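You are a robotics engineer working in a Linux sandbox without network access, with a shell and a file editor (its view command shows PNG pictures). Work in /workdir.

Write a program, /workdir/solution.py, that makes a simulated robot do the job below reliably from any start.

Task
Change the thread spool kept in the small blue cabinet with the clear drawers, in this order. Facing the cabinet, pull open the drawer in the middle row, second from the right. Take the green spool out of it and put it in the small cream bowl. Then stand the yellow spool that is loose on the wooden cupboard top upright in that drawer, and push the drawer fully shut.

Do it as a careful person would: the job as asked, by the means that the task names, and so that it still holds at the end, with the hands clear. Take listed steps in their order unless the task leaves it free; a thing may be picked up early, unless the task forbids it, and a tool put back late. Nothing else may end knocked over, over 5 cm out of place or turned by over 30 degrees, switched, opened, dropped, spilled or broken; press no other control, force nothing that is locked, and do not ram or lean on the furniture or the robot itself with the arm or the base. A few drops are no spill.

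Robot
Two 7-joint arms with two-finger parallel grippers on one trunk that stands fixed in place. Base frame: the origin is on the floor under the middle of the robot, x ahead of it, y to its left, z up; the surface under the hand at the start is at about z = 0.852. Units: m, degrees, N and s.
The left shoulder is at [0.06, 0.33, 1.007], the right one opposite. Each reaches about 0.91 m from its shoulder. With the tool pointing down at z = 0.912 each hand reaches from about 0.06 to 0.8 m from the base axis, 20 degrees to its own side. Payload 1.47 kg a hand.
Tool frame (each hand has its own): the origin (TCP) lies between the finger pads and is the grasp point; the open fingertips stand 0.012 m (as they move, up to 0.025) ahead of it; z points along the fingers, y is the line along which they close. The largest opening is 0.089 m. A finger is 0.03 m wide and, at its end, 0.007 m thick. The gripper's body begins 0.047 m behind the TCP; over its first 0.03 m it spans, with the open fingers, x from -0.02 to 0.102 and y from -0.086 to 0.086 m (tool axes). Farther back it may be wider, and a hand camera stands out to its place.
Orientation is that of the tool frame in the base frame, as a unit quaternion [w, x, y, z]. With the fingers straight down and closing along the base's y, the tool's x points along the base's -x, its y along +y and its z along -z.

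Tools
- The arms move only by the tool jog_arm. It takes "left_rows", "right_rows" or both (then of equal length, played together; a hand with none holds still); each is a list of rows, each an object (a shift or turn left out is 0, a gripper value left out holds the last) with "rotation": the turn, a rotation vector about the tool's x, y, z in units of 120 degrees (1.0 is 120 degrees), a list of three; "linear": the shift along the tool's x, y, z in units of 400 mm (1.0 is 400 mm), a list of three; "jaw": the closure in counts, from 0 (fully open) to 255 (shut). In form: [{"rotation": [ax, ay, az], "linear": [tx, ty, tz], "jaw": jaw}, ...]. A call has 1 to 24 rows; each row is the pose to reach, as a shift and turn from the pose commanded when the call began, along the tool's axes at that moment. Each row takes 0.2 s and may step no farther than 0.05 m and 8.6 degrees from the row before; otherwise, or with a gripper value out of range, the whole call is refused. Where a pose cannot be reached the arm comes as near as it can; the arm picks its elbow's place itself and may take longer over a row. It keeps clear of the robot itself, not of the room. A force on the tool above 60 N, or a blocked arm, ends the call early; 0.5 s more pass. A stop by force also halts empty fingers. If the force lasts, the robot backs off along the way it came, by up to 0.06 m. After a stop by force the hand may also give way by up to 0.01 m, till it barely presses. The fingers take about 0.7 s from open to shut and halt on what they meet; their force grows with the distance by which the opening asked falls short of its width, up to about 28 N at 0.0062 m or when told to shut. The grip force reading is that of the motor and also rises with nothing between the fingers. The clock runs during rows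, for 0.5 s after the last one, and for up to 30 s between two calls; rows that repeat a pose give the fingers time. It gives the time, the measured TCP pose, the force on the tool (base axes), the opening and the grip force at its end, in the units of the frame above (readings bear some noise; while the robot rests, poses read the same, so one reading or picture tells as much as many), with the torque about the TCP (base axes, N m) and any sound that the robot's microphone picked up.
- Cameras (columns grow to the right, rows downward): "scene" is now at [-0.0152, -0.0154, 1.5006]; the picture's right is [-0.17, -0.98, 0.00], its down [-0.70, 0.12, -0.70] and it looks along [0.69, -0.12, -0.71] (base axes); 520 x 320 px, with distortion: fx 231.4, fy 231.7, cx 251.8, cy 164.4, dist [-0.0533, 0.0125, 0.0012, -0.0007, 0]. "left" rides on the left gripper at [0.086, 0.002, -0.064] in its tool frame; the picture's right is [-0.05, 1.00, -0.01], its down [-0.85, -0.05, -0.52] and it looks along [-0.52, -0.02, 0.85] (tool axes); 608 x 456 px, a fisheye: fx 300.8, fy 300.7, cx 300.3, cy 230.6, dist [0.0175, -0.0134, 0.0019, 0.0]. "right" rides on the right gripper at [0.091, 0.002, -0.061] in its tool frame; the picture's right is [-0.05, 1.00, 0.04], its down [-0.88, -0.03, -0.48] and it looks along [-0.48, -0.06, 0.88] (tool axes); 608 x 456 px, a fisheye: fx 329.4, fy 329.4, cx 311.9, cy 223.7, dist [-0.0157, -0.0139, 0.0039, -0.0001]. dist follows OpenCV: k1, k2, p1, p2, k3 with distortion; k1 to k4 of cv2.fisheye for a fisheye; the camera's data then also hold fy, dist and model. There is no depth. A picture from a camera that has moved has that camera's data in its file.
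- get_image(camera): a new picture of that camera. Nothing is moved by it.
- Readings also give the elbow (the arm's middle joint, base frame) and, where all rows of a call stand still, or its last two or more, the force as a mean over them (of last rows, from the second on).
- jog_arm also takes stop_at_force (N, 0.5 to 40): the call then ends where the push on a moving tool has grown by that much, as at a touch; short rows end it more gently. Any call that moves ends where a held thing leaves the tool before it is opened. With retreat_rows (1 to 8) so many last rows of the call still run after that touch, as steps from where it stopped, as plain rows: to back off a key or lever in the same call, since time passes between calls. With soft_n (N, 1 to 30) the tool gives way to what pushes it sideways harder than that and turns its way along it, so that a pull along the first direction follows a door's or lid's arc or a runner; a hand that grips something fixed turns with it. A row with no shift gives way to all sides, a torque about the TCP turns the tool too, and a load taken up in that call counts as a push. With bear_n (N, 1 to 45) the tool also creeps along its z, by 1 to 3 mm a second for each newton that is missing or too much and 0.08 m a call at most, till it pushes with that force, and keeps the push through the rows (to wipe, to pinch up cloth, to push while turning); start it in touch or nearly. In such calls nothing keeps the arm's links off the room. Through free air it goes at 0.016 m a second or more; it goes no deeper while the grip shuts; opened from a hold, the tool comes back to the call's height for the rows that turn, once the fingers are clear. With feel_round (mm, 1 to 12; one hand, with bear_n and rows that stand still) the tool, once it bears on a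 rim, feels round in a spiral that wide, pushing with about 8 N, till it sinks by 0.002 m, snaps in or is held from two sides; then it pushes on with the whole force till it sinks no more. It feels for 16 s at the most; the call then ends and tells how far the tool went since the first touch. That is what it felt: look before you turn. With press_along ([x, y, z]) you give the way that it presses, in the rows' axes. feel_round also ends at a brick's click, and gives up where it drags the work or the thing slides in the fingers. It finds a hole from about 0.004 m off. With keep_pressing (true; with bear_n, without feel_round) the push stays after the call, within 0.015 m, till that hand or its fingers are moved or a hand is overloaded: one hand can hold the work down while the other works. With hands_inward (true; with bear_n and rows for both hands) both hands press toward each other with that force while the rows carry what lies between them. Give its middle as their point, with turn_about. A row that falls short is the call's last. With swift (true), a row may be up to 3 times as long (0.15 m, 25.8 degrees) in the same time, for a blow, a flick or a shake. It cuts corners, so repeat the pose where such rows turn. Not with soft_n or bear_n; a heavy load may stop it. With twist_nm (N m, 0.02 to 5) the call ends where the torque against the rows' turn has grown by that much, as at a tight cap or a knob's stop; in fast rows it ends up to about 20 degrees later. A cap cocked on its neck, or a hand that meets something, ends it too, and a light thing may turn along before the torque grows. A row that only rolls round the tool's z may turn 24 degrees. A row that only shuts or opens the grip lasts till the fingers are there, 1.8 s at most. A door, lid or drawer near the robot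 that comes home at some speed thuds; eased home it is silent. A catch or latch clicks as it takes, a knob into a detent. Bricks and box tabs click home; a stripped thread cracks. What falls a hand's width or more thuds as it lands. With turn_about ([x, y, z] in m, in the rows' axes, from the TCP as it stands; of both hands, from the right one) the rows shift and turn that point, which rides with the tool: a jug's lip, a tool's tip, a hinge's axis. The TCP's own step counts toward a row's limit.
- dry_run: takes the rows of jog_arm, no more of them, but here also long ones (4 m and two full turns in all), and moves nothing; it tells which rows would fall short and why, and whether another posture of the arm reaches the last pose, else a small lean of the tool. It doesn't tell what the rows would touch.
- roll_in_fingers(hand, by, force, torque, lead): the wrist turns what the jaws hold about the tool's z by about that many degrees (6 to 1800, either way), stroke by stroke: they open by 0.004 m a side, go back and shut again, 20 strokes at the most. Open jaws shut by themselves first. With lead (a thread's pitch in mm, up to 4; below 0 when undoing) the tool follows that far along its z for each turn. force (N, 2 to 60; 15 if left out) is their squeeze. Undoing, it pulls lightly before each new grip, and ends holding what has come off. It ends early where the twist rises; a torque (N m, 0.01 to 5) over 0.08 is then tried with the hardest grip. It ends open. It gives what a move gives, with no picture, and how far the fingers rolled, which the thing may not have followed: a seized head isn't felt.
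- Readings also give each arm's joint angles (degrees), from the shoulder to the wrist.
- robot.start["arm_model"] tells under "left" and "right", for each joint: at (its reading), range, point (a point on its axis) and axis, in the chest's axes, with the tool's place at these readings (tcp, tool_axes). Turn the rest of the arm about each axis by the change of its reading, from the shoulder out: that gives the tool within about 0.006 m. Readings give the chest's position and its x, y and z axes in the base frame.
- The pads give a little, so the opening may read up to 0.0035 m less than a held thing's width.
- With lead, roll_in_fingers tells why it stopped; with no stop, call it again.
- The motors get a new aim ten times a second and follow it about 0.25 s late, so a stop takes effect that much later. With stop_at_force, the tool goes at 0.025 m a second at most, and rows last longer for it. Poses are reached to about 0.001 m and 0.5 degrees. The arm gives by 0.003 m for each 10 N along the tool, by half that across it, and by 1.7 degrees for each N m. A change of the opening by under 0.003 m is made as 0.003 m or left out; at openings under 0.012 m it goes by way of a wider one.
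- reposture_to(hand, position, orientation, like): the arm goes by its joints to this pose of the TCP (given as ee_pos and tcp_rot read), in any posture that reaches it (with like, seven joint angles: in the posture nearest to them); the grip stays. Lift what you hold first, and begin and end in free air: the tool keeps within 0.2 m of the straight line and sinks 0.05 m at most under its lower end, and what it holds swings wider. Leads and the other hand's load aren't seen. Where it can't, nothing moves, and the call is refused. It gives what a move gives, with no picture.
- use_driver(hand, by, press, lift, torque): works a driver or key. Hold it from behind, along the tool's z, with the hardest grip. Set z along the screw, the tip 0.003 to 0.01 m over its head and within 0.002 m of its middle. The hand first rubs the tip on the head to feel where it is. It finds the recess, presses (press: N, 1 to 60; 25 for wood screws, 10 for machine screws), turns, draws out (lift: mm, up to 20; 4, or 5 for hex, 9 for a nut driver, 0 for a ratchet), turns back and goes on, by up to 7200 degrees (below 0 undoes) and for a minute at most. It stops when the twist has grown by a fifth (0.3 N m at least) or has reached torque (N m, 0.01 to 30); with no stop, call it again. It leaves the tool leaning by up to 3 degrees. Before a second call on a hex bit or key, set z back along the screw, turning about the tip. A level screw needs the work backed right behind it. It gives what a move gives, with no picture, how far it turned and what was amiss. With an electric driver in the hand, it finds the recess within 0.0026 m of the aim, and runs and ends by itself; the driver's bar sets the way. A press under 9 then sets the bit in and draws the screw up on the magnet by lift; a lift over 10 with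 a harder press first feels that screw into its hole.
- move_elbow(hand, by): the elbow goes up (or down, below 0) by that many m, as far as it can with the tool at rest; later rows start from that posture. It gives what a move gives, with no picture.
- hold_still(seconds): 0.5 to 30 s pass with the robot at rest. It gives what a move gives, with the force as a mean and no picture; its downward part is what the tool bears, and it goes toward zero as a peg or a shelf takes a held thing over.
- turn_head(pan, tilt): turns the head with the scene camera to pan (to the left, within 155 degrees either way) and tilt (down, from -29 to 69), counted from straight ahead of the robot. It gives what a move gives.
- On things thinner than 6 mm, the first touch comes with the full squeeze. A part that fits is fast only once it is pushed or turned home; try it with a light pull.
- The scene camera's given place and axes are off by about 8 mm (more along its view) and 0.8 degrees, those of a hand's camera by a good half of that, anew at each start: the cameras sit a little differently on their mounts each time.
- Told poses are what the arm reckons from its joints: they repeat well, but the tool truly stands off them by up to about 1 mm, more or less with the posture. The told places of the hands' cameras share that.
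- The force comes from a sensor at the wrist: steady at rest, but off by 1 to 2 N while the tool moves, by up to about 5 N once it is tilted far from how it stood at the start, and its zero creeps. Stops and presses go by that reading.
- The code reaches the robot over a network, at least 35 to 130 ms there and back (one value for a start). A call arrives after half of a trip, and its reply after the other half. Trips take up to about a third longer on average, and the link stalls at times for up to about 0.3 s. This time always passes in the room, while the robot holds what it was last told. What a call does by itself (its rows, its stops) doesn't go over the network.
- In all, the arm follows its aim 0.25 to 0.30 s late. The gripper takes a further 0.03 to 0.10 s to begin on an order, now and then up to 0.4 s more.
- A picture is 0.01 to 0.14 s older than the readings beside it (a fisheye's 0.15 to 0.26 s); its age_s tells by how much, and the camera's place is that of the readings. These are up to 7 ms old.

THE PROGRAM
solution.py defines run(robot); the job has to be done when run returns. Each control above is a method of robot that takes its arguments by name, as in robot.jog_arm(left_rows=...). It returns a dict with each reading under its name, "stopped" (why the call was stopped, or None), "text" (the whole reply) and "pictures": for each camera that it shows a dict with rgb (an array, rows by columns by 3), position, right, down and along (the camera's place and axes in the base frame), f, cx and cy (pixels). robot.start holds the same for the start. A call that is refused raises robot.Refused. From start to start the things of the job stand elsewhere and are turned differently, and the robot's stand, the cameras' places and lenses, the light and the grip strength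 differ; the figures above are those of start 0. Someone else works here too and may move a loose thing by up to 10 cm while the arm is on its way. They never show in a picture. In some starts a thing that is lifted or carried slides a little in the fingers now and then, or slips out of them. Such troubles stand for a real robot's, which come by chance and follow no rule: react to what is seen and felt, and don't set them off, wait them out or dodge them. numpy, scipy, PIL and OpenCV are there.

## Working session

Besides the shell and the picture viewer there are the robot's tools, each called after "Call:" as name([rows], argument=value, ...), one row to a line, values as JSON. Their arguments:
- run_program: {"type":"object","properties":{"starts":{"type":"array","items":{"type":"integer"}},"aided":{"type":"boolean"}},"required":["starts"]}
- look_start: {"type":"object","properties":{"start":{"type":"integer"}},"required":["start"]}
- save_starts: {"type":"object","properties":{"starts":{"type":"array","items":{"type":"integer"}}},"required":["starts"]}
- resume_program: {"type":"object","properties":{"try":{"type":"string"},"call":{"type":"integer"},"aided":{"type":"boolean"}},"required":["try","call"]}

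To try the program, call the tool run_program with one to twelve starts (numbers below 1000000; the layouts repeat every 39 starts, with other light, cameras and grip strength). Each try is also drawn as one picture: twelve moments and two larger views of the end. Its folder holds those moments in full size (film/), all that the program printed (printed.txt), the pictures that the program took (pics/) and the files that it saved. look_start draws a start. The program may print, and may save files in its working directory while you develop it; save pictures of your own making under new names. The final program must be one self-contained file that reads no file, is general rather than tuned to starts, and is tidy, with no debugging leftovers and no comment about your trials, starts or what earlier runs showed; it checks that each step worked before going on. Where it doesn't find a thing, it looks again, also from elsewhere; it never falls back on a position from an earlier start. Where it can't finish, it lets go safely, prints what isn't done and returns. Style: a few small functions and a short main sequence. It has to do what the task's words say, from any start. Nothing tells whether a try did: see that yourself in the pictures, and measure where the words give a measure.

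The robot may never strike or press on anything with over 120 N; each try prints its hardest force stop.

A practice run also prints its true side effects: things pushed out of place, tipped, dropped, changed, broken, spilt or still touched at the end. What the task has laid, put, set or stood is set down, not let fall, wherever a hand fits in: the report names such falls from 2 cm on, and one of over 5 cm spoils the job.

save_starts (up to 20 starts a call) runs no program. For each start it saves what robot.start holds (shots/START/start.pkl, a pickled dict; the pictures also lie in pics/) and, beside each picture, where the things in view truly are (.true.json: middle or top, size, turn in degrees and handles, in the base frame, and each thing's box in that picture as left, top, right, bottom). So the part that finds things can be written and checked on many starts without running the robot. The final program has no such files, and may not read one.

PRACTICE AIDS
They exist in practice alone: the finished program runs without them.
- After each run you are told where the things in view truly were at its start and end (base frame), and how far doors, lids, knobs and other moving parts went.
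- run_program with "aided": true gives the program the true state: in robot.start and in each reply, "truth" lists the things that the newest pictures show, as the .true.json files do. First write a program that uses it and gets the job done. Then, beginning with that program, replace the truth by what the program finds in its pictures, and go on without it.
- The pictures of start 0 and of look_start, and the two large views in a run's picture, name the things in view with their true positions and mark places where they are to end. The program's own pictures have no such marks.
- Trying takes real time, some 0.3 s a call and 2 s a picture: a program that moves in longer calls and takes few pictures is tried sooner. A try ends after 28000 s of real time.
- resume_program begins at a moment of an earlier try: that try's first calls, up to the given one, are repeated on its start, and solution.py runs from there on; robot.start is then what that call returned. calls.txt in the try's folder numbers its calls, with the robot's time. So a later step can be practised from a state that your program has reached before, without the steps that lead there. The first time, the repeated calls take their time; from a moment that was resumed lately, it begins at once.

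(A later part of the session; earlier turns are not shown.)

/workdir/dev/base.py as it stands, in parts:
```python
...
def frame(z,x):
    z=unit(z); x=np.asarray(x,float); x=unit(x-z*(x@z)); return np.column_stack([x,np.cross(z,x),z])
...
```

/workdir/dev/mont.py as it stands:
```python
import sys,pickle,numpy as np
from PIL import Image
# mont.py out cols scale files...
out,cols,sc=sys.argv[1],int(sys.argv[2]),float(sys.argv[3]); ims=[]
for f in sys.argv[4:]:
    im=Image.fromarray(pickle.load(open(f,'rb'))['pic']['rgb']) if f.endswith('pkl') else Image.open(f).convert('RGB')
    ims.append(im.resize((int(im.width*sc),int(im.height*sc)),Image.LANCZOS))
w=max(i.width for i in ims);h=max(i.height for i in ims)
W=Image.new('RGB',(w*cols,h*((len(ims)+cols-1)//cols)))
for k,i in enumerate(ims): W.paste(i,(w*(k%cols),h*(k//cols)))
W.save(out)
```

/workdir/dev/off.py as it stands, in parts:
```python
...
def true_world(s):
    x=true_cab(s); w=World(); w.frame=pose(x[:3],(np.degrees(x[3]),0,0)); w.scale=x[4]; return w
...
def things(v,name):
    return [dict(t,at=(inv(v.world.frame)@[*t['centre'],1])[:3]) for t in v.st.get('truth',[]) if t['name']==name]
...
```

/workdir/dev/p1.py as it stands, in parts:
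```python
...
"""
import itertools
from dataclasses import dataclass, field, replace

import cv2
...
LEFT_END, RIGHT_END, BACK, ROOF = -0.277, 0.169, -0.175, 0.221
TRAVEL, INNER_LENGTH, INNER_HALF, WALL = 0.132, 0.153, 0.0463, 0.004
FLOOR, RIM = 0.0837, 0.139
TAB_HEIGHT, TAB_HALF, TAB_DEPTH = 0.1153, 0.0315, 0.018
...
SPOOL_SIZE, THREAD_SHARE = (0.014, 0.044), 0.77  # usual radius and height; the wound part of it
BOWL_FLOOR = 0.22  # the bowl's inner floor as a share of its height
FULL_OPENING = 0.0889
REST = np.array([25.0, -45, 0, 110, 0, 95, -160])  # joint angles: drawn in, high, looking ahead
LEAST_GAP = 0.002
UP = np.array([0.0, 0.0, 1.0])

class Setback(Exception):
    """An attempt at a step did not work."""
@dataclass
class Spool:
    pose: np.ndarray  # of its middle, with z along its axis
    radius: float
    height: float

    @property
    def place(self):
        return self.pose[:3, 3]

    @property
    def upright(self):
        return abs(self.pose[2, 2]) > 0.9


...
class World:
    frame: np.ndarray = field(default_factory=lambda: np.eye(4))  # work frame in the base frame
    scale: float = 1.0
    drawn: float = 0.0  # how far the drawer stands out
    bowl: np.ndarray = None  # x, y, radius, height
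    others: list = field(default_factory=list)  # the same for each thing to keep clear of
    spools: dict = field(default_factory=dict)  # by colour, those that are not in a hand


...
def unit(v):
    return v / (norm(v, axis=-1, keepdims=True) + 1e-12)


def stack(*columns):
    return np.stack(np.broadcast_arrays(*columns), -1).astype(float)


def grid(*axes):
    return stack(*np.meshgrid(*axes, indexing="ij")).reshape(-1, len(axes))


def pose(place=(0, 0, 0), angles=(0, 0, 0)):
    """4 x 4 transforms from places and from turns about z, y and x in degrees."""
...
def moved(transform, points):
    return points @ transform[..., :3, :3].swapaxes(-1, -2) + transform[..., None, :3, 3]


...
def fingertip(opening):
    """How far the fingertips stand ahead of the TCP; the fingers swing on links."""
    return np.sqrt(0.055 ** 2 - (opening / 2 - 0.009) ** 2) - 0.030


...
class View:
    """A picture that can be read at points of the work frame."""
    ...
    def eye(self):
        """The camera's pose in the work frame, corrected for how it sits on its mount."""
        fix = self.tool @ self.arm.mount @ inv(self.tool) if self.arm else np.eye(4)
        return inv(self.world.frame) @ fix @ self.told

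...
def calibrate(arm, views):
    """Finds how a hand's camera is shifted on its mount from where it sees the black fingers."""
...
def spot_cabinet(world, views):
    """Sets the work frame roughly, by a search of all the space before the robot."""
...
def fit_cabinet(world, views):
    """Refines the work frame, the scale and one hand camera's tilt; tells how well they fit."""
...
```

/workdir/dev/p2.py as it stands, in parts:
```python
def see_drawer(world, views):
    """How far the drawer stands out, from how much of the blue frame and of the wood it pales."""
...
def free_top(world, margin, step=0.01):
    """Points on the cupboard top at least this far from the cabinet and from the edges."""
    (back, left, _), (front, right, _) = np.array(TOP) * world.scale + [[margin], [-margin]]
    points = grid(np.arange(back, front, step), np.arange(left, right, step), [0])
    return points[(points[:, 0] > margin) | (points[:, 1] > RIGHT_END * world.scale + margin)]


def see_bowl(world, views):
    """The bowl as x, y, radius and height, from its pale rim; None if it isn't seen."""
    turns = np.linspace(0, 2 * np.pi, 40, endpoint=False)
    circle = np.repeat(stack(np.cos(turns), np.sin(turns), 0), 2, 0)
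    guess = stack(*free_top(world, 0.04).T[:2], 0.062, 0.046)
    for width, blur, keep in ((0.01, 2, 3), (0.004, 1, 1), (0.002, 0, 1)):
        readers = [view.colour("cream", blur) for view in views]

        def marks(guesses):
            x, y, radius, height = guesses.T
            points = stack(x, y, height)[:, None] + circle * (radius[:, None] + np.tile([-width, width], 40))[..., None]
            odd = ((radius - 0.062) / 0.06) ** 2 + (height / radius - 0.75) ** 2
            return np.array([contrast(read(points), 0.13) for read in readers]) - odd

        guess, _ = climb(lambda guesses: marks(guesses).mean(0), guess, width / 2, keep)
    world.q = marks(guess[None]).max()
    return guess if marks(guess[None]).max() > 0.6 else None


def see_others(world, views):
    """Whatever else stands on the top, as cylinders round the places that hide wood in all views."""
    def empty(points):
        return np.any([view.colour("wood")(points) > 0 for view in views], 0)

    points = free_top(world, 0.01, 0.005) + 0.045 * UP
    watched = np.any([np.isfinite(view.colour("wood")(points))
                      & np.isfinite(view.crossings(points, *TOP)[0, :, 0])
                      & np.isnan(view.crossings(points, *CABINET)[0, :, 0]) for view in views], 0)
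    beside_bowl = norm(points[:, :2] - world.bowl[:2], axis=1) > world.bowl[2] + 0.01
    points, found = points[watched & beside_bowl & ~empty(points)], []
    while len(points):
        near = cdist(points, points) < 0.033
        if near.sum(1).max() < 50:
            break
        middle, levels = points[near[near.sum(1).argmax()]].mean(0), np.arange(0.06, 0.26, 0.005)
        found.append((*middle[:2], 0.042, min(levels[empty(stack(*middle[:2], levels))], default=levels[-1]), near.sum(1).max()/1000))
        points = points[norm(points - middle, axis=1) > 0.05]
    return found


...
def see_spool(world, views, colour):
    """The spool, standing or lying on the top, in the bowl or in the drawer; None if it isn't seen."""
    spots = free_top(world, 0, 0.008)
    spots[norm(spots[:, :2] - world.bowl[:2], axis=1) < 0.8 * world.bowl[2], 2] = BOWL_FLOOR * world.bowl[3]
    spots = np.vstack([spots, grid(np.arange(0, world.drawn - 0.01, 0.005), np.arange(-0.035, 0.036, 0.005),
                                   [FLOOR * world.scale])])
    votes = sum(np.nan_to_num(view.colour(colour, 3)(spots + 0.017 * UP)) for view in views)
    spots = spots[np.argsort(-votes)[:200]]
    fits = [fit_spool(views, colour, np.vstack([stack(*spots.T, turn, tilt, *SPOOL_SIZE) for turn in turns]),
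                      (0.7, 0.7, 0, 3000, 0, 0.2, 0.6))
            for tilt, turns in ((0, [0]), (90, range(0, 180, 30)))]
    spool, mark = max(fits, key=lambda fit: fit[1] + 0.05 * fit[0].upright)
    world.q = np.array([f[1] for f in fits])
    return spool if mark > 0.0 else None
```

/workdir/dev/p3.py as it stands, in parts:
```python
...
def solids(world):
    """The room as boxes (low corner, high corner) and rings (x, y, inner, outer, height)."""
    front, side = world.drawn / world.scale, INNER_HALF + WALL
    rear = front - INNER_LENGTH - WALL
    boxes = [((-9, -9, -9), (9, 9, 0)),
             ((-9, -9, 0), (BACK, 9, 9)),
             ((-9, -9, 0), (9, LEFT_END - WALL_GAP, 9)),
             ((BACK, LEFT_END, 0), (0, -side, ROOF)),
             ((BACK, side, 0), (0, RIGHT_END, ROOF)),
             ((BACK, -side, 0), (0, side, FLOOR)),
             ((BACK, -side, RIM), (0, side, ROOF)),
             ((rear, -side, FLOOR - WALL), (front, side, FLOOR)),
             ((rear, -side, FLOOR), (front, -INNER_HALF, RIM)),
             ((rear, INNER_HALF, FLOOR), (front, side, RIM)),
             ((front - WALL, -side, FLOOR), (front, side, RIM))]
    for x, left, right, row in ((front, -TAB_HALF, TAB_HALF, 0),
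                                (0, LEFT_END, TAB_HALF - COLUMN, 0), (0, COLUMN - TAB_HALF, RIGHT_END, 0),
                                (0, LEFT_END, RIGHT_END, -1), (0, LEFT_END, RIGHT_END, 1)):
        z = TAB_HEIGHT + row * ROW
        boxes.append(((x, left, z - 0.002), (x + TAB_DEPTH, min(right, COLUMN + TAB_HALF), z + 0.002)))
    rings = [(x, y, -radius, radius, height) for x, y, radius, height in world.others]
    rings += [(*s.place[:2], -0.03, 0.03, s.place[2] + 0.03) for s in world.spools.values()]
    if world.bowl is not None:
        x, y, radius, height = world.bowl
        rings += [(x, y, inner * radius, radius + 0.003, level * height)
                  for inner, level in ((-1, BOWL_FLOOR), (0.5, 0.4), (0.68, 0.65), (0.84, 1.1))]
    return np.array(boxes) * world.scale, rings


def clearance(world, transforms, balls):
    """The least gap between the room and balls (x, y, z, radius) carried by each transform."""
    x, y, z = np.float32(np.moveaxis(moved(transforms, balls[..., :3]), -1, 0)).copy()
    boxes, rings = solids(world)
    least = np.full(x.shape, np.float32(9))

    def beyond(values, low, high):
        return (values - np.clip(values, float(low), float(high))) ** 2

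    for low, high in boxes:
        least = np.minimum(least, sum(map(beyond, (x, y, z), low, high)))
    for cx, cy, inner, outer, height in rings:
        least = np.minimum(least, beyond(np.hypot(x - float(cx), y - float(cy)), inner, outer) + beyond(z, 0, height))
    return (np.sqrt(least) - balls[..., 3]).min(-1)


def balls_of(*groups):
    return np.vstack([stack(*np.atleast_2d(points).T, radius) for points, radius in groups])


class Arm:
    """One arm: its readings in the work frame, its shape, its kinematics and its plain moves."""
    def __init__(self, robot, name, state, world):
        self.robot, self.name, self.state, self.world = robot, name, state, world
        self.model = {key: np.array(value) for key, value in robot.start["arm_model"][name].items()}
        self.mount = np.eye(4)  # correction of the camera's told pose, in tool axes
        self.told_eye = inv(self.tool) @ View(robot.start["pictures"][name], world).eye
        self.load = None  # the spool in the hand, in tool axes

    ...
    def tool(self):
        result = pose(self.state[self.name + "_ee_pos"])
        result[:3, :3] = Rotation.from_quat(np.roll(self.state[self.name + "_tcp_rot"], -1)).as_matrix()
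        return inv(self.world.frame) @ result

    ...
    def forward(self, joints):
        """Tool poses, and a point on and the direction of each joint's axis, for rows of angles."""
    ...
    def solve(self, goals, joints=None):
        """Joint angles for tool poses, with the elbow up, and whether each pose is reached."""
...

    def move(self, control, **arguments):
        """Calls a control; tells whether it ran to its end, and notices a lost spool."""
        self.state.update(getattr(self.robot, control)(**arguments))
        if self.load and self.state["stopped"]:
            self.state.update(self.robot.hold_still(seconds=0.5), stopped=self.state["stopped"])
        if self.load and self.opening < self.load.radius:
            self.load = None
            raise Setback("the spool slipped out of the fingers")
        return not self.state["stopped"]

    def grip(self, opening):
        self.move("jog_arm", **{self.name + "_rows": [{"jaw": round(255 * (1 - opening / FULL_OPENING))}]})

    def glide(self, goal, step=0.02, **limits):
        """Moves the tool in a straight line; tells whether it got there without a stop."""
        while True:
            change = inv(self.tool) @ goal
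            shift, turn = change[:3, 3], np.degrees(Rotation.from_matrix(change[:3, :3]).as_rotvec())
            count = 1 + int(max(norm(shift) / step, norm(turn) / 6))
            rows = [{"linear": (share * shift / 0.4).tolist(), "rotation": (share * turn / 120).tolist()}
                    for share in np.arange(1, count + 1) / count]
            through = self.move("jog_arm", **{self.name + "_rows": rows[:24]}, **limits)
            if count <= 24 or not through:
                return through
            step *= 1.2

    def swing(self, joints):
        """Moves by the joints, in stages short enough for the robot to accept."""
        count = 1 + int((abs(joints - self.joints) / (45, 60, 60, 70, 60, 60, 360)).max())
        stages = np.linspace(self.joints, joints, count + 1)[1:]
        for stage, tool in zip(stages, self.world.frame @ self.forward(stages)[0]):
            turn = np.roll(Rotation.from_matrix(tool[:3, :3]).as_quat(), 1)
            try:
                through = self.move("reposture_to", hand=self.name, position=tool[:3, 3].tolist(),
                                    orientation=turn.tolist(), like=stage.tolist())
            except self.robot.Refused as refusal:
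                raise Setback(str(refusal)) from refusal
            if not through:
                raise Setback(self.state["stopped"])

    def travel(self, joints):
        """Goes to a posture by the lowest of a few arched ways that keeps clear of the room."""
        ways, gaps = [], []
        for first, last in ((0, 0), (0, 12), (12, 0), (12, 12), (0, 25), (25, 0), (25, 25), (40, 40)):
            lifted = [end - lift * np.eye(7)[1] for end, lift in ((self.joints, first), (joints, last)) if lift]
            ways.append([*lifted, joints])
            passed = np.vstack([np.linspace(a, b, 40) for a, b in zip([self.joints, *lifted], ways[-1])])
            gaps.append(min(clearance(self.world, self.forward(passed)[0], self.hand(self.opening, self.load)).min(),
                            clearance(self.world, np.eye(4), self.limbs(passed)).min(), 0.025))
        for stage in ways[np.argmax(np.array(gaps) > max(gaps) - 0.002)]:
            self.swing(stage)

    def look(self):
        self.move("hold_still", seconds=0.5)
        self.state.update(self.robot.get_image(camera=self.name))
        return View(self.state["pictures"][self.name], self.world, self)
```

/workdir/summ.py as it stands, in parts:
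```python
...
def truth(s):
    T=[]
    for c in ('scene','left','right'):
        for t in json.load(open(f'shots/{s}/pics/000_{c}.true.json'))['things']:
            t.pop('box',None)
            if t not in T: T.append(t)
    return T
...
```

```bash
cd /workdir && python3 - <<'E'
s=open('dev/p1.py').read()
s=s.replace("import itertools\n","import itertools\nfrom contextlib import contextmanager\n")
s=s.replace("class Spool:","class Cylinder:")
s=s.replace('''    bowl: np.ndarray = None  # x, y, radius, height
    others: list = field(default_factory=list)  # the same for each thing to keep clear of
    spools: dict = field(default_factory=dict)  # by colour, those that are not in a hand
''','''    things: dict = field(default_factory=dict)  # cylinders named "bowl", "green" and "yellow"
    others: list = field(default_factory=list)  # cylinders round all else to keep clear of


@dataclass
class Way:
    arm: "Arm"
    poses: np.ndarray  # of the tool, joined by straight lines: high up, close by, at the work
    joints: np.ndarray  # at the first pose
    gap: float  # to the nearest thing on the way
    mark: float  # the higher the better; -inf if blocked or out of reach
''')
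s=s.replace("LEAST_GAP = 0.002\n","LEAST_GAP, AMPLE_GAP = 0.002, 0.012\nSAFE_HEIGHT = 0.2  # of the tool between places: a held spool clears the open drawer\nAJAR = 0.025  # the drawer is pushed in this far while it is in the way\n")
open('dev/p1.py','w').write(s)

s=open('dev/p2.py').read()
s=s.replace("Spool(","Cylinder(")
s=s.replace('''"""The bowl as x, y, radius and height, from its pale rim;''','''"""The bowl, from its pale rim;''')
s=s.replace("    return guess if marks(guess[None]).max() > 0.6 else None","    x, y, radius, height = guess\n    return Cylinder(pose((x, y, height / 2)), radius, height) if marks(guess[None]).max() > 1.1 else None")
s=s.replace("    beside_bowl = norm(points[:, :2] - world.bowl[:2], axis=1) > world.bowl[2] + 0.01\n","")
s=s.replace("watched & beside_bowl & ~empty","watched & ~over_bowl(world, points, 1.2) & ~empty")
s=s.replace('''        found.append((*middle[:2], 0.042, min(levels[empty(stack(*middle[:2], levels))], default=levels[-1]), near.sum(1).max()/1000))
''','''        height = min(levels[empty(stack(*middle[:2], levels))], default=levels[-1])
        found.append(Cylinder(pose((*middle[:2], height / 2)), 0.042, height))
''')
s=s.replace('''    spots[norm(spots[:, :2] - world.bowl[:2], axis=1) < 0.8 * world.bowl[2], 2] = BOWL_FLOOR * world.bowl[3]
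''','''    spots[over_bowl(world, spots), 2] = BOWL_FLOOR * world.things["bowl"].height
''')
s=s.replace("def see_bowl(",'''def over_bowl(world, points, share=0.8):
    bowl = world.things["bowl"]
    return norm((points - bowl.place)[..., :2], axis=-1) < share * bowl.radius


def see_bowl(''')
s=s.replace("    return spool if mark > 0.0 else None\n",'''    return spool if mark > 0.3 else None


def see(world, views, name):
    if views:
        return see_bowl(world, views) if name == "bowl" else see_spool(world, views, name)
    return None
''')
open('dev/p2.py','w').write(s)

s=open('dev/p3.py').read()
a=s.index("    rings = [(x, y, -radius"); b=s.index("def clearance")
s=s[:a]+'''    rings = [(*other.place[:2], 0, other.radius, other.height) for other in world.others]
    for name, thing in world.things.items():
        if name == "bowl":
            rings += [(*thing.place[:2], inner * thing.radius, thing.radius + 0.003, level * thing.height)
                      for inner, level in ((0, BOWL_FLOOR), (0.5, 0.4), (0.68, 0.65), (0.84, 1.1))]
        else:
            rings.append((*thing.place[:2], 0, 0.025, thing.place[2] + 0.025))
    return np.array(boxes) * world.scale, rings


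'''+s[b:]
s=s.replace("        self.load = None  # the spool","        self.cast = np.zeros(2)  # the tints that its camera gives to grey\n        self.load = None  # the spool")
a=s.index("    def move(self"); b=s.index("    def swing(")
s=s[:a]+'''    def move(self, control, **arguments):
        """Calls a control; tells whether it ran to its end, and notices a lost spool."""
        try:
            self.state.update(getattr(self.robot, control)(**arguments))
        except self.robot.Refused as refusal:
            raise Setback(refusal) from refusal
        if self.load and self.state["stopped"]:
            self.state.update(self.robot.hold_still(seconds=0.5), stopped=self.state["stopped"])
        if self.load and self.opening < self.load.radius:
            self.load = None
        return not self.state["stopped"]

    def grip(self, opening):
        self.move("jog_arm", **{self.name + "_rows": [{"jaw": round(255 * (1 - opening / FULL_OPENING))}]})

    def glide(self, goal, step=0.02, **limits):
        """Moves the tool in a straight line; tells whether it got there without a stop."""
        change, load = inv(self.tool) @ goal, self.load
        shift, turn = change[:3, 3], np.degrees(Rotation.from_matrix(change[:3, :3]).as_rotvec())
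        count = min(24, 1 + int(max(norm(shift) / step, norm(turn) / 6)))
        rows = [{"linear": (share * shift / 0.4).tolist(), "rotation": (share * turn / 120).tolist()}
                for share in np.arange(1, count + 1) / count]
        through = self.move("jog_arm", **{self.name + "_rows": rows}, **limits)
        return through if limits or self.load is load else self.glide(goal, step)

    def touch(self, goal, force, slack=0.012):
        """Moves toward a pose, slowly near it; tells whether it met something just there."""
        ahead = slack * unit(goal[:3, 3] - self.tool[:3, 3])
        return (self.glide(pose(-ahead) @ goal, stop_at_force=force + 3)
                and not self.glide(pose(ahead) @ goal, 0.0015, stop_at_force=force))

'''+s[b:]
a=s.index("            try:\n                through = self.move(\"reposture_to\""); b=s.index("    def travel(")
s=s[:a]+'''            if not self.move("reposture_to", hand=self.name, position=tool[:3, 3].tolist(),
                             orientation=turn.tolist(), like=stage.tolist()):
                raise Setback(self.state["stopped"])

'''+s[b:]
open('dev/p3.py','w').write(s)
E
cat > dev/p4.py <<'E'


def rate(world, arm, paths, opening, merits=0.0, room=AMPLE_GAP):
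    """Ways for paths of tool poses, marked by their gaps to the room and by the arm's posture."""
    gaps, hand = np.full(len(paths), np.minimum(room, AMPLE_GAP)), arm.hand(opening)
    keys = paths.swapaxes(0, 1)
    between = [stage for a, b in zip(keys, keys[1:]) for stage in np.linspace(a, b, 4)[1:]]
    for stage in [keys[0], *between][::-1]:
        free = gaps > LEAST_GAP
        gaps[free] = np.minimum(gaps[free], clearance(world, stage[free], hand))
    resting = np.vstack([arm.partner.limbs(REST[None])[0],
                         [*arm.partner.forward(REST[None])[0][0, :3] @ (0.02, 0, -0.06, 1), 0.1]])
    joints = np.zeros((len(keys), len(paths), 7))
    for index, stage in enumerate(keys):
        free = gaps > LEAST_GAP
        if free.any():
            joints[index, free], reached = arm.solve(stage[free], joints[index - 1, free] if index else None)
            limbs = arm.limbs(joints[index, free])
            apart = norm(limbs[:, :, None, :3] - resting[:, :3], axis=-1) - limbs[:, :, None, 3] - resting[:, 3]
            room = np.minimum(clearance(world, np.eye(4), limbs) - 0.005, apart.min((1, 2)) - 0.04)
            gaps[free] = np.where(reached, np.minimum(gaps[free], room), 0)
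    strain = (np.maximum(0, 50 - joints[..., 3]) + np.maximum(0, 25 - joints[..., 5])
              + np.maximum(0, abs(joints[..., 6]) - 160) + abs(joints[..., 2])).mean(0) / 100
    effort = abs(joints[0] - arm.joints) @ (1, 1, 1, 1, 1, 1, 0.3) / 2000
    marks = np.where(gaps > LEAST_GAP, np.log(np.maximum(gaps, LEAST_GAP)) - strain - effort + merits, -np.inf)
    return [Way(arm, *each) for each in zip(paths, joints[0], gaps, marks)]


def best(ways):
    return max((way for way in ways if way.mark > -np.inf), key=lambda way: way.mark, default=None)


def approach(ends, lifts):
    """Paths that come down from a safe height and go the last stretch to their ends against lifts."""
    near = pose(0.06 * lifts) @ ends
    high = pose(np.maximum(0, SAFE_HEIGHT - near[:, 2, 3:]) * UP) @ near
    return np.stack([high, near, ends], 1)


def holds_of(spool):
    """Poses of the tool on a spool, in its axes, and how safely each holds it."""
    pitches = np.arange(0, 61, 10) if spool.upright else np.arange(-140, -29, 10)
    pitch, aside, depth = grid(pitches, [-0.008, 0, 0.008], [0.005, 0.009, 0.013]).T
    contacts = pose(stack(0, 0, spool.upright * (spool.height / 2 - depth)), stack(0, pitch, 180))
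    merits = 100 * depth - 40 * abs(aside) - abs(pitch - (15 if spool.upright else -90)) / 100
    return contacts @ pose(stack(aside, 0, depth - fingertip(2 * spool.radius))), merits


def reaches(world, arm, spool, holds, frames, merits=0.0):
    """For each hold, the best way to the spool where it rests in any of these frames."""
    ends = np.repeat((frames @ holds[:, None]).reshape(-1, 4, 4), 2, 0)
    lifts = -ends[:, :3, 2]
    lifts[::2] = UP
    foot = balls_of((frames[0, :3, 3] - 0.008 * UP, spool.radius - 0.003))
    room = np.min([clearance(world, pose(length * lifts), foot) for length in (0.02, 0.033, 0.046, 0.06)], 0)
    merits = np.resize(np.add.outer(np.full(len(frames), merits), (0.2, 0)), len(ends))
    ways = rate(world, arm, approach(ends, lifts), 2 * (spool.radius + LEAST_GAP), merits,
                room * (ends[:, 2, 2] < -0.3))
    return [best(some) for some in np.reshape(ways, (len(holds), -1))]


def ways_to_put(world, arm, spool, holds, spot):
    """For each hold, the best way to stand the spool on a spot; outside the drawer it may lie."""
    turn, tilt = grid(np.arange(0, 360, 15), (0, 180) if in_drawer(world, spot) else (0, 180, 90)).T
    middles = spot + np.outer(np.where(tilt == 90, spool.radius, spool.height / 2), UP)
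    return reaches(world, arm, spool, holds, pose(middles, stack(turn, tilt, 0)), -3.0 * (tilt == 90))


def way_to_take(world, arms, colour, spot):
    """The best way to a spool with a hold in which it can also be put on a spot."""
    world = replace(world, things=dict(world.things))
    spool, ways = world.things.pop(colour), []
    holds, merits = holds_of(spool)
    frames = pose(spool.place, grid(np.arange(0, 360, 15 if spool.upright else 180), [0], [0]))
    if not spool.upright:
        frames[:, :3, :3] @= spool.pose[:3, :3]
    for arm in arms:
        takes = reaches(world, arm, spool, holds, frames)
        some = [index for index, take in enumerate(takes) if take]
        puts = ways_to_put(world, arm, spool, holds[some], spot) if some else []
        ways += [replace(takes[index], mark=takes[index].mark + put.mark + merits[index])
                 for index, put in zip(some, puts) if put]
    return best(ways)


def in_drawer(world, place):
    return place[2] > (FLOOR - WALL) * world.scale


def spots_for(world, colour):
    """Where a spool belongs, and a free spot within easy reach where it can be taken anew."""
    bowl, points = world.things["bowl"], free_top(world, 0.05)
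    room = clearance(replace(world, drawn=TRAVEL * world.scale), pose(points), balls_of((0.09 * UP, 0)))
    handy = room - 0.1 * norm(moved(world.frame, points)[:, :2] - (0.48, 0), axis=1)
    if colour == "green":
        return np.array([*bowl.place[:2], BOWL_FLOOR * bowl.height]), points[handy.argmax()]
    return np.array([world.drawn - 0.4 * TRAVEL * world.scale, 0, FLOOR * world.scale]), points[handy.argmax()]


# ---------------------------------------------------------------- looking round

def go(arm, joints):
    """Takes an arm to a posture, after the other one has made room."""
    if abs(arm.partner.joints - REST).max() > 15:
        arm.partner.travel(REST)
    arm.travel(joints)


def peer(world, arms, target, distance=0.2, lean=15):
    """A picture of a place from about this distance, with the tool leaning about that much."""
    turn, pitch, farther = grid(np.arange(-60, 61, 15), np.arange(-15, 46, 10), [0, 0.05, 0.1, 0.2]).T
    merits, ways = -(abs(turn) + 2 * abs(pitch - lean)) / 100 - 5 * farther, []
    for arm in arms:
        eyes = arm.told_eye[:3, 3] + np.outer(distance + farther, unit(np.array([-0.4, 0, 1])))
        tools = pose(target, stack(turn, pitch, 180)) @ pose(-eyes)
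        room = np.minimum(clearance(world, tools, arm.hand(arm.opening, arm.load)) - 0.01, tools[:, 2, 3] - 0.13)
        ways += rate(world, arm, tools[:, None], arm.opening, merits, room)
    way = best(ways)
    if not way:
        return []
    go(way.arm, way.joints)
    return [way.arm.look()]


def locate(world, arms, name):
    """Finds a thing from close by, where it was last or else anywhere on the top."""
    aims = [(aim, 0.33) for aim in np.array(LOOKOUTS) * world.scale]
    if name in world.things:
        aims = [(world.things[name].place, distance) for distance in (0.2, 0.33)] + aims
    for aim, distance in aims:
        thing = see(world, peer(world, arms, aim, distance), name)
        if thing and (distance > 0.2 or norm(thing.place - aim) > 0.04):
            world.things[name] = thing
            thing = see(world, peer(world, arms, thing.place), name)
        if thing:
            world.things[name] = thing
            return thing
    return None


def survey(robot, world, arms):
    """Calibrates the hand cameras, and finds the cabinet and what stands round it."""
    views = [View(robot.start["pictures"]["scene"], world)]
    for arm in arms:
        first = View(robot.start["pictures"][arm.name], world, arm)
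        arm.swing(REST)
        views += [first, arm.look()]
        calibrate(arm, views[-2:])
    views.append(View(robot.get_image(camera="scene")["pictures"]["scene"], world))
    spot_cabinet(world, views)
    world.others = [Cylinder(pose((0, 0.3, 0)), 0.6, 0.22)]
    for arm in arms[::-1]:
        for aim, distance, lean in (((0.06, 0.38, 0), 0.42, -5), ((0.04, -0.04, 0.05), 0.42, -5), ((0, 0, 0.115), 0.25, 15)):
            views += peer(world, [arm], np.array(aim) * world.scale, distance, lean)
        fit_cabinet(world, [view for view in views if view.arm is arm])
    views = [view for view in views if view.arm]
    world.things["bowl"] = see_bowl(world, views) or locate(world, arms, "bowl")
    world.others = see_others(world, views)
    world.things["green"] = Cylinder(pose((0.06, 0, 0.1)), *SPOOL_SIZE)
    yellow = see_spool(world, views, "yellow")
    if yellow:
        world.things["yellow"] = yellow
    del world.things["green"]
E
cat > dev/p5.py <<'E'


# ---------------------------------------------------------------- working

@contextmanager
def visit(world, way, opening=None):
    """Takes a hand in along a way until close by the work, and out again whatever happens."""
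    if not way:
        raise Setback("no arm has room to get there")
    arm, drawn = way.arm, world.drawn
    if opening is not None:
        arm.grip(opening)
    go(arm, way.joints)
    try:
        if not arm.glide(way.poses[1], stop_at_force=10):
            raise Setback("something is in the way")
        yield arm, way.poses[2]
    finally:
        for stage in way.poses[1::-1]:
            arm.glide(pose((world.drawn - drawn, 0, 0)) @ stage, 0.012)


def slide_drawer(world, arms, goal):
    """Pulls the drawer to its stop by the tab, or pushes its front with the fingers beside the tab."""
    width, pull = 2 * TAB_HALF * world.scale, goal > AJAR
    if pull:
        world.drawn = see_drawer(world, peer(world, arms, (0.02, 0, TAB_HEIGHT * world.scale), 0.22))
    turns, corner = grid([0], np.arange(20, 66, 5), [180]), pose((0.015, 0, -fingertip(width + 0.012)))
    starts, ends = (pose((x, 0, TAB_HEIGHT * world.scale - 0.002), turns) @ corner
                    for x in (world.drawn + 0.007, goal + 0.007 * pull))
    paths = np.hstack([approach(starts, -starts[:, :3, 2]), approach(ends, -ends[:, :3, 2])[:, ::-1]])
    way = best(way for arm in arms for way in rate(replace(world, drawn=0), arm, paths, width + 0.012,
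                                                   -abs(turns[:, 1] - 35) / 50))
    with visit(world, way, width + 0.012) as (arm, start):
        if not arm.glide(start, stop_at_force=6):
            raise Setback("the fingers did not get round the tab")
        if pull:
            arm.grip(width - 0.012)
        home = arm.touch(way.poses[3], 10) if goal != AJAR else arm.glide(way.poses[3], stop_at_force=10)
        home = home and arm.opening > width - 0.007
        world.drawn = goal if home else world.drawn + (arm.tool - start)[0, 3]
        if pull:
            arm.grip(width + 0.012)
    if not home:
        raise Setback("the drawer did not go all the way")


def nudge(world, arms, colour):
    """Drags a spool away from the drawer's wall with the shut fingertips on its top."""
    spool = world.things.pop(colour)
    x, y, z = spool.place
    top = (np.clip(0.031, x, x + 0.007), y - 0.002 * np.sign(y), 2 * z - FLOOR * world.scale)
    turns = grid([0], np.arange(10, 51, 5), [180])
    ends = pose(top, turns) @ pose((-0.015, 0, -fingertip(0)))
    paths = np.concatenate([approach(ends, -ends[:, :3, 2]), (pose((0, -y, 0)) @ ends)[:, None]], 1)
    way = best(way for arm in arms for way in rate(world, arm, paths, 0, -abs(turns[:, 1] - 25) / 50))
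    with visit(world, way, 0.002) as (arm, end):
        if not arm.touch(end, 2):
            raise Setback("the spool's top was not felt")
        arm.glide(pose((0, -y, -0.0007)) @ arm.tool, 0.002, stop_at_force=10)


def take(world, way, colour):
    spool = world.things[colour]
    with visit(world, way, 2 * (spool.radius + LEAST_GAP) + way.gap) as (arm, end):
        seen = see(world, [arm.look()], colour)
        if not seen or norm(seen.place - spool.place) > 0.015:
            raise Setback(f"the {colour} spool is no longer where it was")
        if not arm.glide(end, stop_at_force=5):
            raise Setback(f"the fingers did not get round the {colour} spool")
        arm.load = replace(spool, pose=inv(arm.tool) @ spool.pose)
        arm.grip(0)
    if not arm.load:
        raise Setback(f"the {colour} spool did not come along")
    del world.things[colour]


def put(world, arm, colour):
    """Sets the held spool down where it belongs or, if it can't get there, on a free spot."""
    ways = (ways_to_put(world, arm, arm.load, inv(arm.load.pose)[None], spot)[0] for spot in spots_for(world, colour))
    way = next(filter(None, ways), None)
    with visit(world, way) as (_, end):
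        view, bowl = arm.look(), world.things["bowl"]
        if over_bowl(world, end[:3, 3]) and not in_drawer(world, end[:3, 3]):
            seen = see(world, [view], "bowl")
            if not seen or norm(seen.place - bowl.place) > 0.015:
                raise Setback("the bowl is no longer where it was")
        if not arm.touch(end, 3, 0.016) or not arm.load:
            raise Setback(f"the {colour} spool did not come to rest")
        spool, arm.load = arm.load, None
        world.things[colour] = replace(spool, pose=arm.tool @ spool.pose)
        arm.grip(2 * (spool.radius + LEAST_GAP) + way.gap)


def stow(world, arms, colour):
    """Looks whether a spool is where it belongs; if not, makes one move toward that."""
    holder = next((arm for arm in arms if arm.load), None)
    if colour == "green" and not locate(world, [holder] if holder else arms, "bowl"):
        raise Setback("the bowl is not to be seen")
    if holder:
        return put(world, holder, colour)
    spool, wide = locate(world, arms, colour), TRAVEL * world.scale
    settings = sorted((wide, AJAR), key=lambda drawn: abs(drawn - world.drawn))
    if not spool:
        slide_drawer(world, arms, settings[1])
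        raise Setback(f"the {colour} spool is not to be seen")
    inside = in_drawer(world, spool.place)
    if (inside and spool.upright) if colour == "yellow" else (not inside and over_bowl(world, spool.place)):
        return True
    for choice, drawn in itertools.product((0, 1), [wide] if inside else settings):
        then = replace(world, drawn=drawn)
        way = way_to_take(then, arms, colour, spots_for(then, colour)[choice])
        if way and drawn != world.drawn:
            return slide_drawer(world, arms, drawn)
        if way:
            take(world, way, colour)
            return put(world, way.arm, colour)
    if not inside:
        raise Setback(f"no hand has room to take the {colour} spool")
    return nudge(world, arms, colour)


def open_drawer(world, arms):
    slide_drawer(world, arms, TRAVEL * world.scale)
    return True


def shut_drawer(world, arms):
    slide_drawer(world, arms, 0)
    world.drawn = see_drawer(world, peer(world, arms, (0.02, 0, TAB_HEIGHT * world.scale), 0.22))
    return world.drawn < 0.008


def persist(step, *arguments, tries=3):
    """Repeats a step until it reports that it is done."""
    for _ in range(tries):
        try:
            if step(*arguments):
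                return True
        except Setback as setback:
            print(f"Trying again: {setback}")
    return False


def wake(robot):
    world, state = World(), dict(robot.start)
    left, right = arms = [Arm(robot, name, state, world) for name in ("left", "right")]
    left.partner, right.partner = right, left
    return world, arms


def run(robot):
    world, arms = wake(robot)
    survey(robot, world, arms)
    ok = (persist(open_drawer, world, arms) and persist(stow, world, arms, "green", tries=6)
          and persist(stow, world, arms, "yellow", tries=6) and persist(shut_drawer, world, arms))
    print("DONE" if ok else "FAILED")
E
python3 - <<'E'
s=open('/workdir/dev/p1.py').read()
s=s.replace("AJAR = 0.025","LOOKOUTS = (0.06, 0, 0.1), (0.15, 0.25, 0), (0.15, -0.18, 0), (-0.08, 0.3, 0), (0.12, 0.5, 0)\nAJAR = 0.025")
open('/workdir/dev/p1.py','w').write(s)
E
cat > dev/plan.py <<'E'
exec(open('/workdir/dev/off.py').read())
for _p in '345': exec(compile(open(f'/workdir/dev/p{_p}.py').read(),f'/workdir/dev/p{_p}.py','exec'))
class Stub:
    def __init__(s,n): s.start=pickle.load(open(f'/workdir/shots/{n}/start.pkl','rb'))
def setup(s):
    w,arms=wake(Stub(s)); t=true_world(s); w.frame,w.scale=t.frame,t.scale; k=w.scale; T=truth(s)
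    for a in arms: a.state[a.name+'_joint angles']=REST
    now=[t for t in T if t['name']=='middle third trimmings cabinet drawer'][0]['now']; w.drawn=TRAVEL*k
    w.others=[Cylinder(pose((-0.04*k,0.54*k,0)),.042,.255)]
    for t in T:
        if 'centre' not in t: continue
        p=(inv(w.frame)@[*t['centre'],1])[:3]
        if t['name']=='drying timer': w.others.append(Cylinder(pose(p),.042,.08))
        if t['name']=='small bowl': w.things['bowl']=Cylinder(pose(p),t['size'][0]/2,t['size'][2])
        if t['name']=='thread spool':
            if p[2]>.05 and abs(p[1])<.05 and p[2]<.13: w.things['green']=Cylinder(pose(p+[w.drawn-now,0,0]),t['size'][0]/2,t['size'][2])
            elif p[2]<.05 and (p[0]>0 or p[1]>.169*k): w.things['yellow']=Cylinder(pose(p),t['size'][0]/2,t['size'][2])
    return w,arms,now
def say(way):
    if not way: return 'NONE'
    e=way.poses[2]; a=Rotation.from_matrix(e[:3,:3]).as_euler('ZYX',degrees=True)
    return '%s y%d p%d %s gap%.1f m%.1f'%(way.arm.name[0],round(a[0]),round(a[1]),'up' if norm((way.poses[1]-e)[:2,3])<1e-4 else 'ax',way.gap*1000,way.mark)
E
cat > /tmp/t4.py <<'E'
exec(open('/workdir/dev/plan.py').read())
for s in map(int,sys.argv[1:]):
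    w,arms,now=setup(s); o=[s]; t0=time.time()
    for c in('green','yellow'):
        if c not in w.things: o+=['| no',c]; continue
        sp=w.things[c]
        for i in (0,1):
            spot=spots_for(w,c)[i]; way=way_to_take(w,arms,c,spot)
            if way: break
        o+=['|',c[0],'RELAY'*i,say(way)]
        w.things.pop(c)
        if way:
            h=inv(sp.pose)@way.poses[2]; tip=(h@[0,0,fingertip(2*sp.radius),1])
            o+=['d%.0f'%((sp.height/2-tip[2])*1000),'>',say(ways_to_put(w,way.arm,sp,h[None],spot)[0])]
    print(*o,'%.0fs'%(time.time()-t0),flush=True)
E
export OMP_NUM_THREADS=1 OPENBLAS_NUM_THREADS=1; (python3 /tmp/t4.py $(seq 0 19) > /tmp/a.txt 2>&1 & python3 /tmp/t4.py $(seq 20 38) > /tmp/b.txt 2>&1; wait); cat /tmp/a.txt /tmp/b.txt
```

```text
0 | g  l y-30 p30 up gap9.8 m-8.3 d17 > l y15 p30 ax gap12.0 m-4.5 | y  r y45 p10 up gap12.0 m-7.4 d26 > r y15 p10 up gap12.0 m-4.3 2s
1 | no green | y  l y90 p10 up gap12.0 m-7.3 d26 > l y0 p10 up gap12.0 m-4.3 1s
2 | no green | y  l y-60 p40 ax gap12.0 m-7.9 d23 > l y0 p40 up gap11.7 m-4.4 0s
3 | g  r y45 p40 ax gap7.2 m-8.8 d16 > r y0 p40 up gap12.0 m-4.3 | y  r y15 p40 ax gap12.0 m-8.7 d16 > r y0 p40 up gap9.6 m-4.6 1s
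4 | no green | y  l y-150 p10 up gap12.0 m-7.3 d26 > l y0 p10 up gap12.0 m-4.3 1s
5 | no green | y  r y60 p10 up gap12.0 m-7.4 d26 > r y15 p10 up gap12.0 m-4.3 1s
6 | no green | y  r y-15 p10 up gap12.0 m-7.3 d26 > r y30 p10 up gap12.0 m-4.3 1s
7 | g  l y30 p0 up gap3.8 m-9.1 d26 > l y60 p0 up gap9.2 m-4.5 | y  r y75 p30 up gap12.0 m-7.5 d24 > r y0 p30 up gap12.0 m-4.3 1s
8 | g RELAY l y0 p0 up gap7.5 m-7.9 d26 > l y-30 p0 up gap12.0 m-4.3 | y RELAY NONE 1s
9 | no green | y  r y-30 p20 up gap12.0 m-7.4 d25 > r y60 p20 up gap12.0 m-4.4 1s
10 | g  l y-75 p10 up gap3.5 m-9.3 d19 > l y30 p10 up gap12.0 m-4.3 | y  l y-30 p20 up gap12.0 m-7.3 d25 > l y0 p20 up gap12.0 m-4.3 2s
11 | no green | y  r y-135 p10 up gap12.0 m-7.4 d26 > r y0 p10 up gap12.0 m-4.3 1s
12 | no green | y  r y-165 p10 up gap10.2 m-7.7 d26 > r y15 p10 up gap10.8 m-4.4 1s
13 | g  l y-90 p10 up gap7.0 m-8.3 d18 > l y-15 p10 up gap12.0 m-4.3 | y  r y-30 p10 up gap12.0 m-7.3 d26 > r y15 p10 up gap12.0 m-4.3 1s
14 | g  l y0 p20 up gap12.0 m-7.4 d25 > l y0 p20 up gap11.0 m-4.4 | y  r y105 p20 up gap12.0 m-7.4 d25 > r y15 p20 up gap12.0 m-4.3 2s
15 | g  r y0 p0 up gap12.0 m-7.6 d26 > r y0 p0 up gap10.4 m-4.4 | y  r y135 p10 up gap12.0 m-7.4 d26 > r y15 p10 up gap12.0 m-4.3 2s
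16 | g  l y0 p20 ax gap12.0 m-7.8 d25 > l y-30 p20 up gap9.3 m-4.6 | y RELAY NONE 1s
17 | g RELAY NONE | y  l y-15 p10 up gap12.0 m-7.3 d26 > l y30 p10 up gap12.0 m-4.3 2s
18 | no green | y  l y-15 p10 up gap12.0 m-7.3 d26 > l y0 p10 up gap12.0 m-4.3 1s
19 | g  l y30 p20 up gap7.0 m-8.2 d17 > l y90 p20 up gap12.0 m-4.3 | y  l y30 p10 up gap12.0 m-7.3 d26 > l y0 p10 up gap12.0 m-4.3 2s
20 | no green | y  l y-15 p10 up gap12.0 m-7.3 d26 > l y0 p10 up gap12.0 m-4.3 1s
21 | g  r y15 p20 ax gap12.0 m-7.5 d25 > r y-60 p20 up gap12.0 m-4.3 | y  r y-15 p10 up gap12.0 m-7.4 d26 > r y15 p10 up gap12.0 m-4.3 2s
22 | g  l y-45 p0 up gap6.7 m-8.8 d26 > l y120 p0 up gap8.6 m-4.7 | y  l y15 p20 ax gap12.0 m-7.5 d25 > l y0 p20 up gap12.0 m-4.3 1s
23 | no green | y  l y15 p20 ax gap5.8 m-8.9 d28 > l y0 p20 up gap9.4 m-4.5 0s
24 | no green | y  l y0 p10 up gap12.0 m-7.4 d26 > l y45 p10 up gap12.0 m-4.3 1s
25 | g  l y0 p20 ax gap10.0 m-8.1 d17 > l y-30 p20 up gap12.0 m-4.3 | y  r y30 p20 up gap12.0 m-7.5 d25 > r y15 p20 up gap12.0 m-4.3 2s
26 | g RELAY NONE | y  r y-105 p20 up gap12.0 m-7.6 d25 > r y60 p20 ax gap12.0 m-4.6 2s
27 | g  l y45 p30 up gap6.8 m-8.9 d21 > l y90 p30 up gap10.4 m-4.4 | y  r y-150 p20 up gap12.0 m-7.5 d25 > r y60 p20 up gap10.8 m-4.5 2s
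28 | g  l y75 p50 ax gap4.0 m-11.0 d14 > l y15 p50 up gap4.7 m-5.3 | y  r y-150 p20 up gap12.0 m-7.5 d25 > r y60 p20 up gap11.1 m-4.4 1s
29 | g RELAY NONE | y  r y120 p20 up gap11.4 m-7.5 d25 > r y0 p20 up gap11.1 m-4.4 1s
30 | g RELAY NONE | y  r y-30 p10 up gap12.0 m-7.3 d26 > r y15 p10 up gap12.0 m-4.3 2s
31 | no green | y  l y-15 p10 up gap12.0 m-7.3 d26 > l y15 p10 up gap12.0 m-4.3 1s
32 | g RELAY NONE | y  l y0 p10 up gap12.0 m-7.3 d26 > l y0 p10 up gap12.0 m-4.3 1s
33 | no green | y  l y-15 p10 up gap12.0 m-7.4 d26 > l y30 p10 up gap12.0 m-4.3 1s
34 | g  l y15 p20 up gap10.4 m-8.3 d25 > l y-45 p20 ax gap7.1 m-5.1 | y  l y-15 p10 up gap12.0 m-7.3 d26 > l y0 p10 up gap12.0 m-4.3 2s
35 | g RELAY NONE | y  r y-30 p10 up gap12.0 m-7.3 d26 > r y30 p10 up gap12.0 m-4.3 1s
36 | no green | y  r y-15 p10 up gap12.0 m-7.3 d26 > r y30 p10 up gap12.0 m-4.3 1s
37 | no green | y  r y-15 p0 up gap12.0 m-7.5 d26 > r y15 p0 up gap12.0 m-4.4 1s
38 | g RELAY NONE | y  l y-15 p10 up gap12.0 m-7.3 d26 > l y0 p10 up gap12.0 m-4.3 1s
```

```bash
cd /workdir && cat > /tmp/t5.py <<'E'
exec(open('/workdir/dev/plan.py').read())
for s in (8,16,23,3):
    w,arms,now=setup(s); sp=w.things.pop('yellow'); w.things.pop('green',0); print(s,sp.place,'k',w.scale,'side',RIGHT_END*w.scale,'back',BACK*w.scale,'base',(w.frame@sp.pose)[:3,3],'bowl',w.things['bowl'].place,[o.place for o in w.others[1:]],'robot',inv(w.frame)[:2,3])
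    H,m=holds_of(sp); F=pose(sp.place,grid(np.arange(-90,91,15),[0],[0]))
    for a in arms:
      for i in range(7):
        E=(F@H[9*i:9*i+9,None]).reshape(-1,4,4); g=clearance(w,E,a.hand(2*sp.radius+.004)).reshape(9,-1).max(0)
        q,ok=a.solve(F@H[9*i+3]); l=clearance(w,np.eye(4),a.limbs(q))
        if s in(8,16) and ok.any(): print(a.name[0],i*10,' '.join('%3d/%-3d'%(x*1000,min(99,y*1000)) if o else '   -   ' for x,y,o in zip(g,l,ok)))
E
python3 /tmp/t5.py
```

```text
8 [-0.153  0.218  0.022] k 0.9784476314759051 side 0.16535764971942796 back -0.17122833550828337 base [0.796 0.517 0.849] bowl [0.101 0.015 0.024] [] robot [0.777 0.028]
l 10    -       -       -    -21/-13    -     -8/0      -       -       -       -       -       -       -   
l 20    -    -37/-45 -33/-42 -26/-33 -21/-23  -8/-22  -7/-17  -2/-6     -       -       -       -       -   
l 30 -42/-45 -42/-45 -42/-45 -42/-49 -33/-51 -12/-40  -7/-33   0/-20   1/6      -       -       -       -   
l 40 -42/-47 -42/-50 -42/-59 -42/-47 -42/-48 -19/-42  -7/-30   1/-18   1/14     -       -       -       -   
l 50 -42/-66 -42/-68 -42/-60 -42/-60 -42/-47 -26/-45  -7/-27   1/-5   -2/31     -       -       -       -   
l 60 -42/-70 -42/-70 -42/-60 -42/-59 -42/-48 -28/-39 -14/-21 -14/14  -14/52     -       -       -       -   
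16 [-0.132  0.548  0.021] k 0.9997766368916502 side 0.1689622516346889 back -0.1749609114560388 base [ 0.768 -0.367  0.86 ] bowl [0.073 0.279 0.024] [] robot [0.6   0.115]
r 0  -8/-21  -7/-21  -7/-21  -1/-21 -21/-21 -21/-21 -21/-21 -21/-21  -6/-21  -1/-21  -7/-21  -7/-21  -8/-21
r 10  -8/-25  -7/-28  -7/-32  -8/-34 -21/-37 -21/-37 -21/-37 -21/-36 -10/-34  -5/-31  -7/-28  -7/-25    -   
r 20  -8/-18  -7/-28 -14/-36 -23/-41 -36/-43 -42/-45 -42/-45 -40/-44 -27/-45 -17/-41  -8/-33  -7/-23    -   
r 30  -8/-17  -7/-8  -14/-18 -31/-25 -42/-45 -42/-60 -42/-60 -42/-52 -32/-32 -20/-25  -8/-16  -7/0      -   
r 40  -8/-17  -7/18  -11/3   -30/-16 -34/-40 -42/-45 -42/-45 -41/-45 -32/-24 -15/-3   -8/10   -7/23     -   
r 50  -8/-17  -7/31  -11/20  -25/-3  -32/-26 -37/-45 -40/-45 -32/-33 -32/-11 -11/13   -7/36   -7/31     -   
r 60  -9/-17  -9/35  -11/33  -21/9   -32/-13 -32/-29 -32/-32 -32/-19 -26/1   -11/25   -9/49   -9/35     -   
23 [0.023 0.137 0.022] k 0.9082086158225541 side 0.15348725607401165 back -0.15893650776894697 base [ 0.482 -0.085  0.784] bowl [ 0.112 -0.125  0.022] [] robot [0.51  0.094]
3 [-0.073  0.307  0.021] k 0.9685526080145288 side 0.16368539075445537 back -0.16949670640254252 base [ 0.932 -0.293  0.847] bowl [0.193 0.001 0.023] [] robot [0.878 0.08 ]
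```

```bash
cd /workdir && python3 dev/mont.py /tmp/m.png 2 1.3 shots/16/pics/000_scene.png shots/16/pics/000_right.png runs/007_start32/snap04*.pkl runs/007_start8/snap05*.pkl
```

```text
(no output)
```

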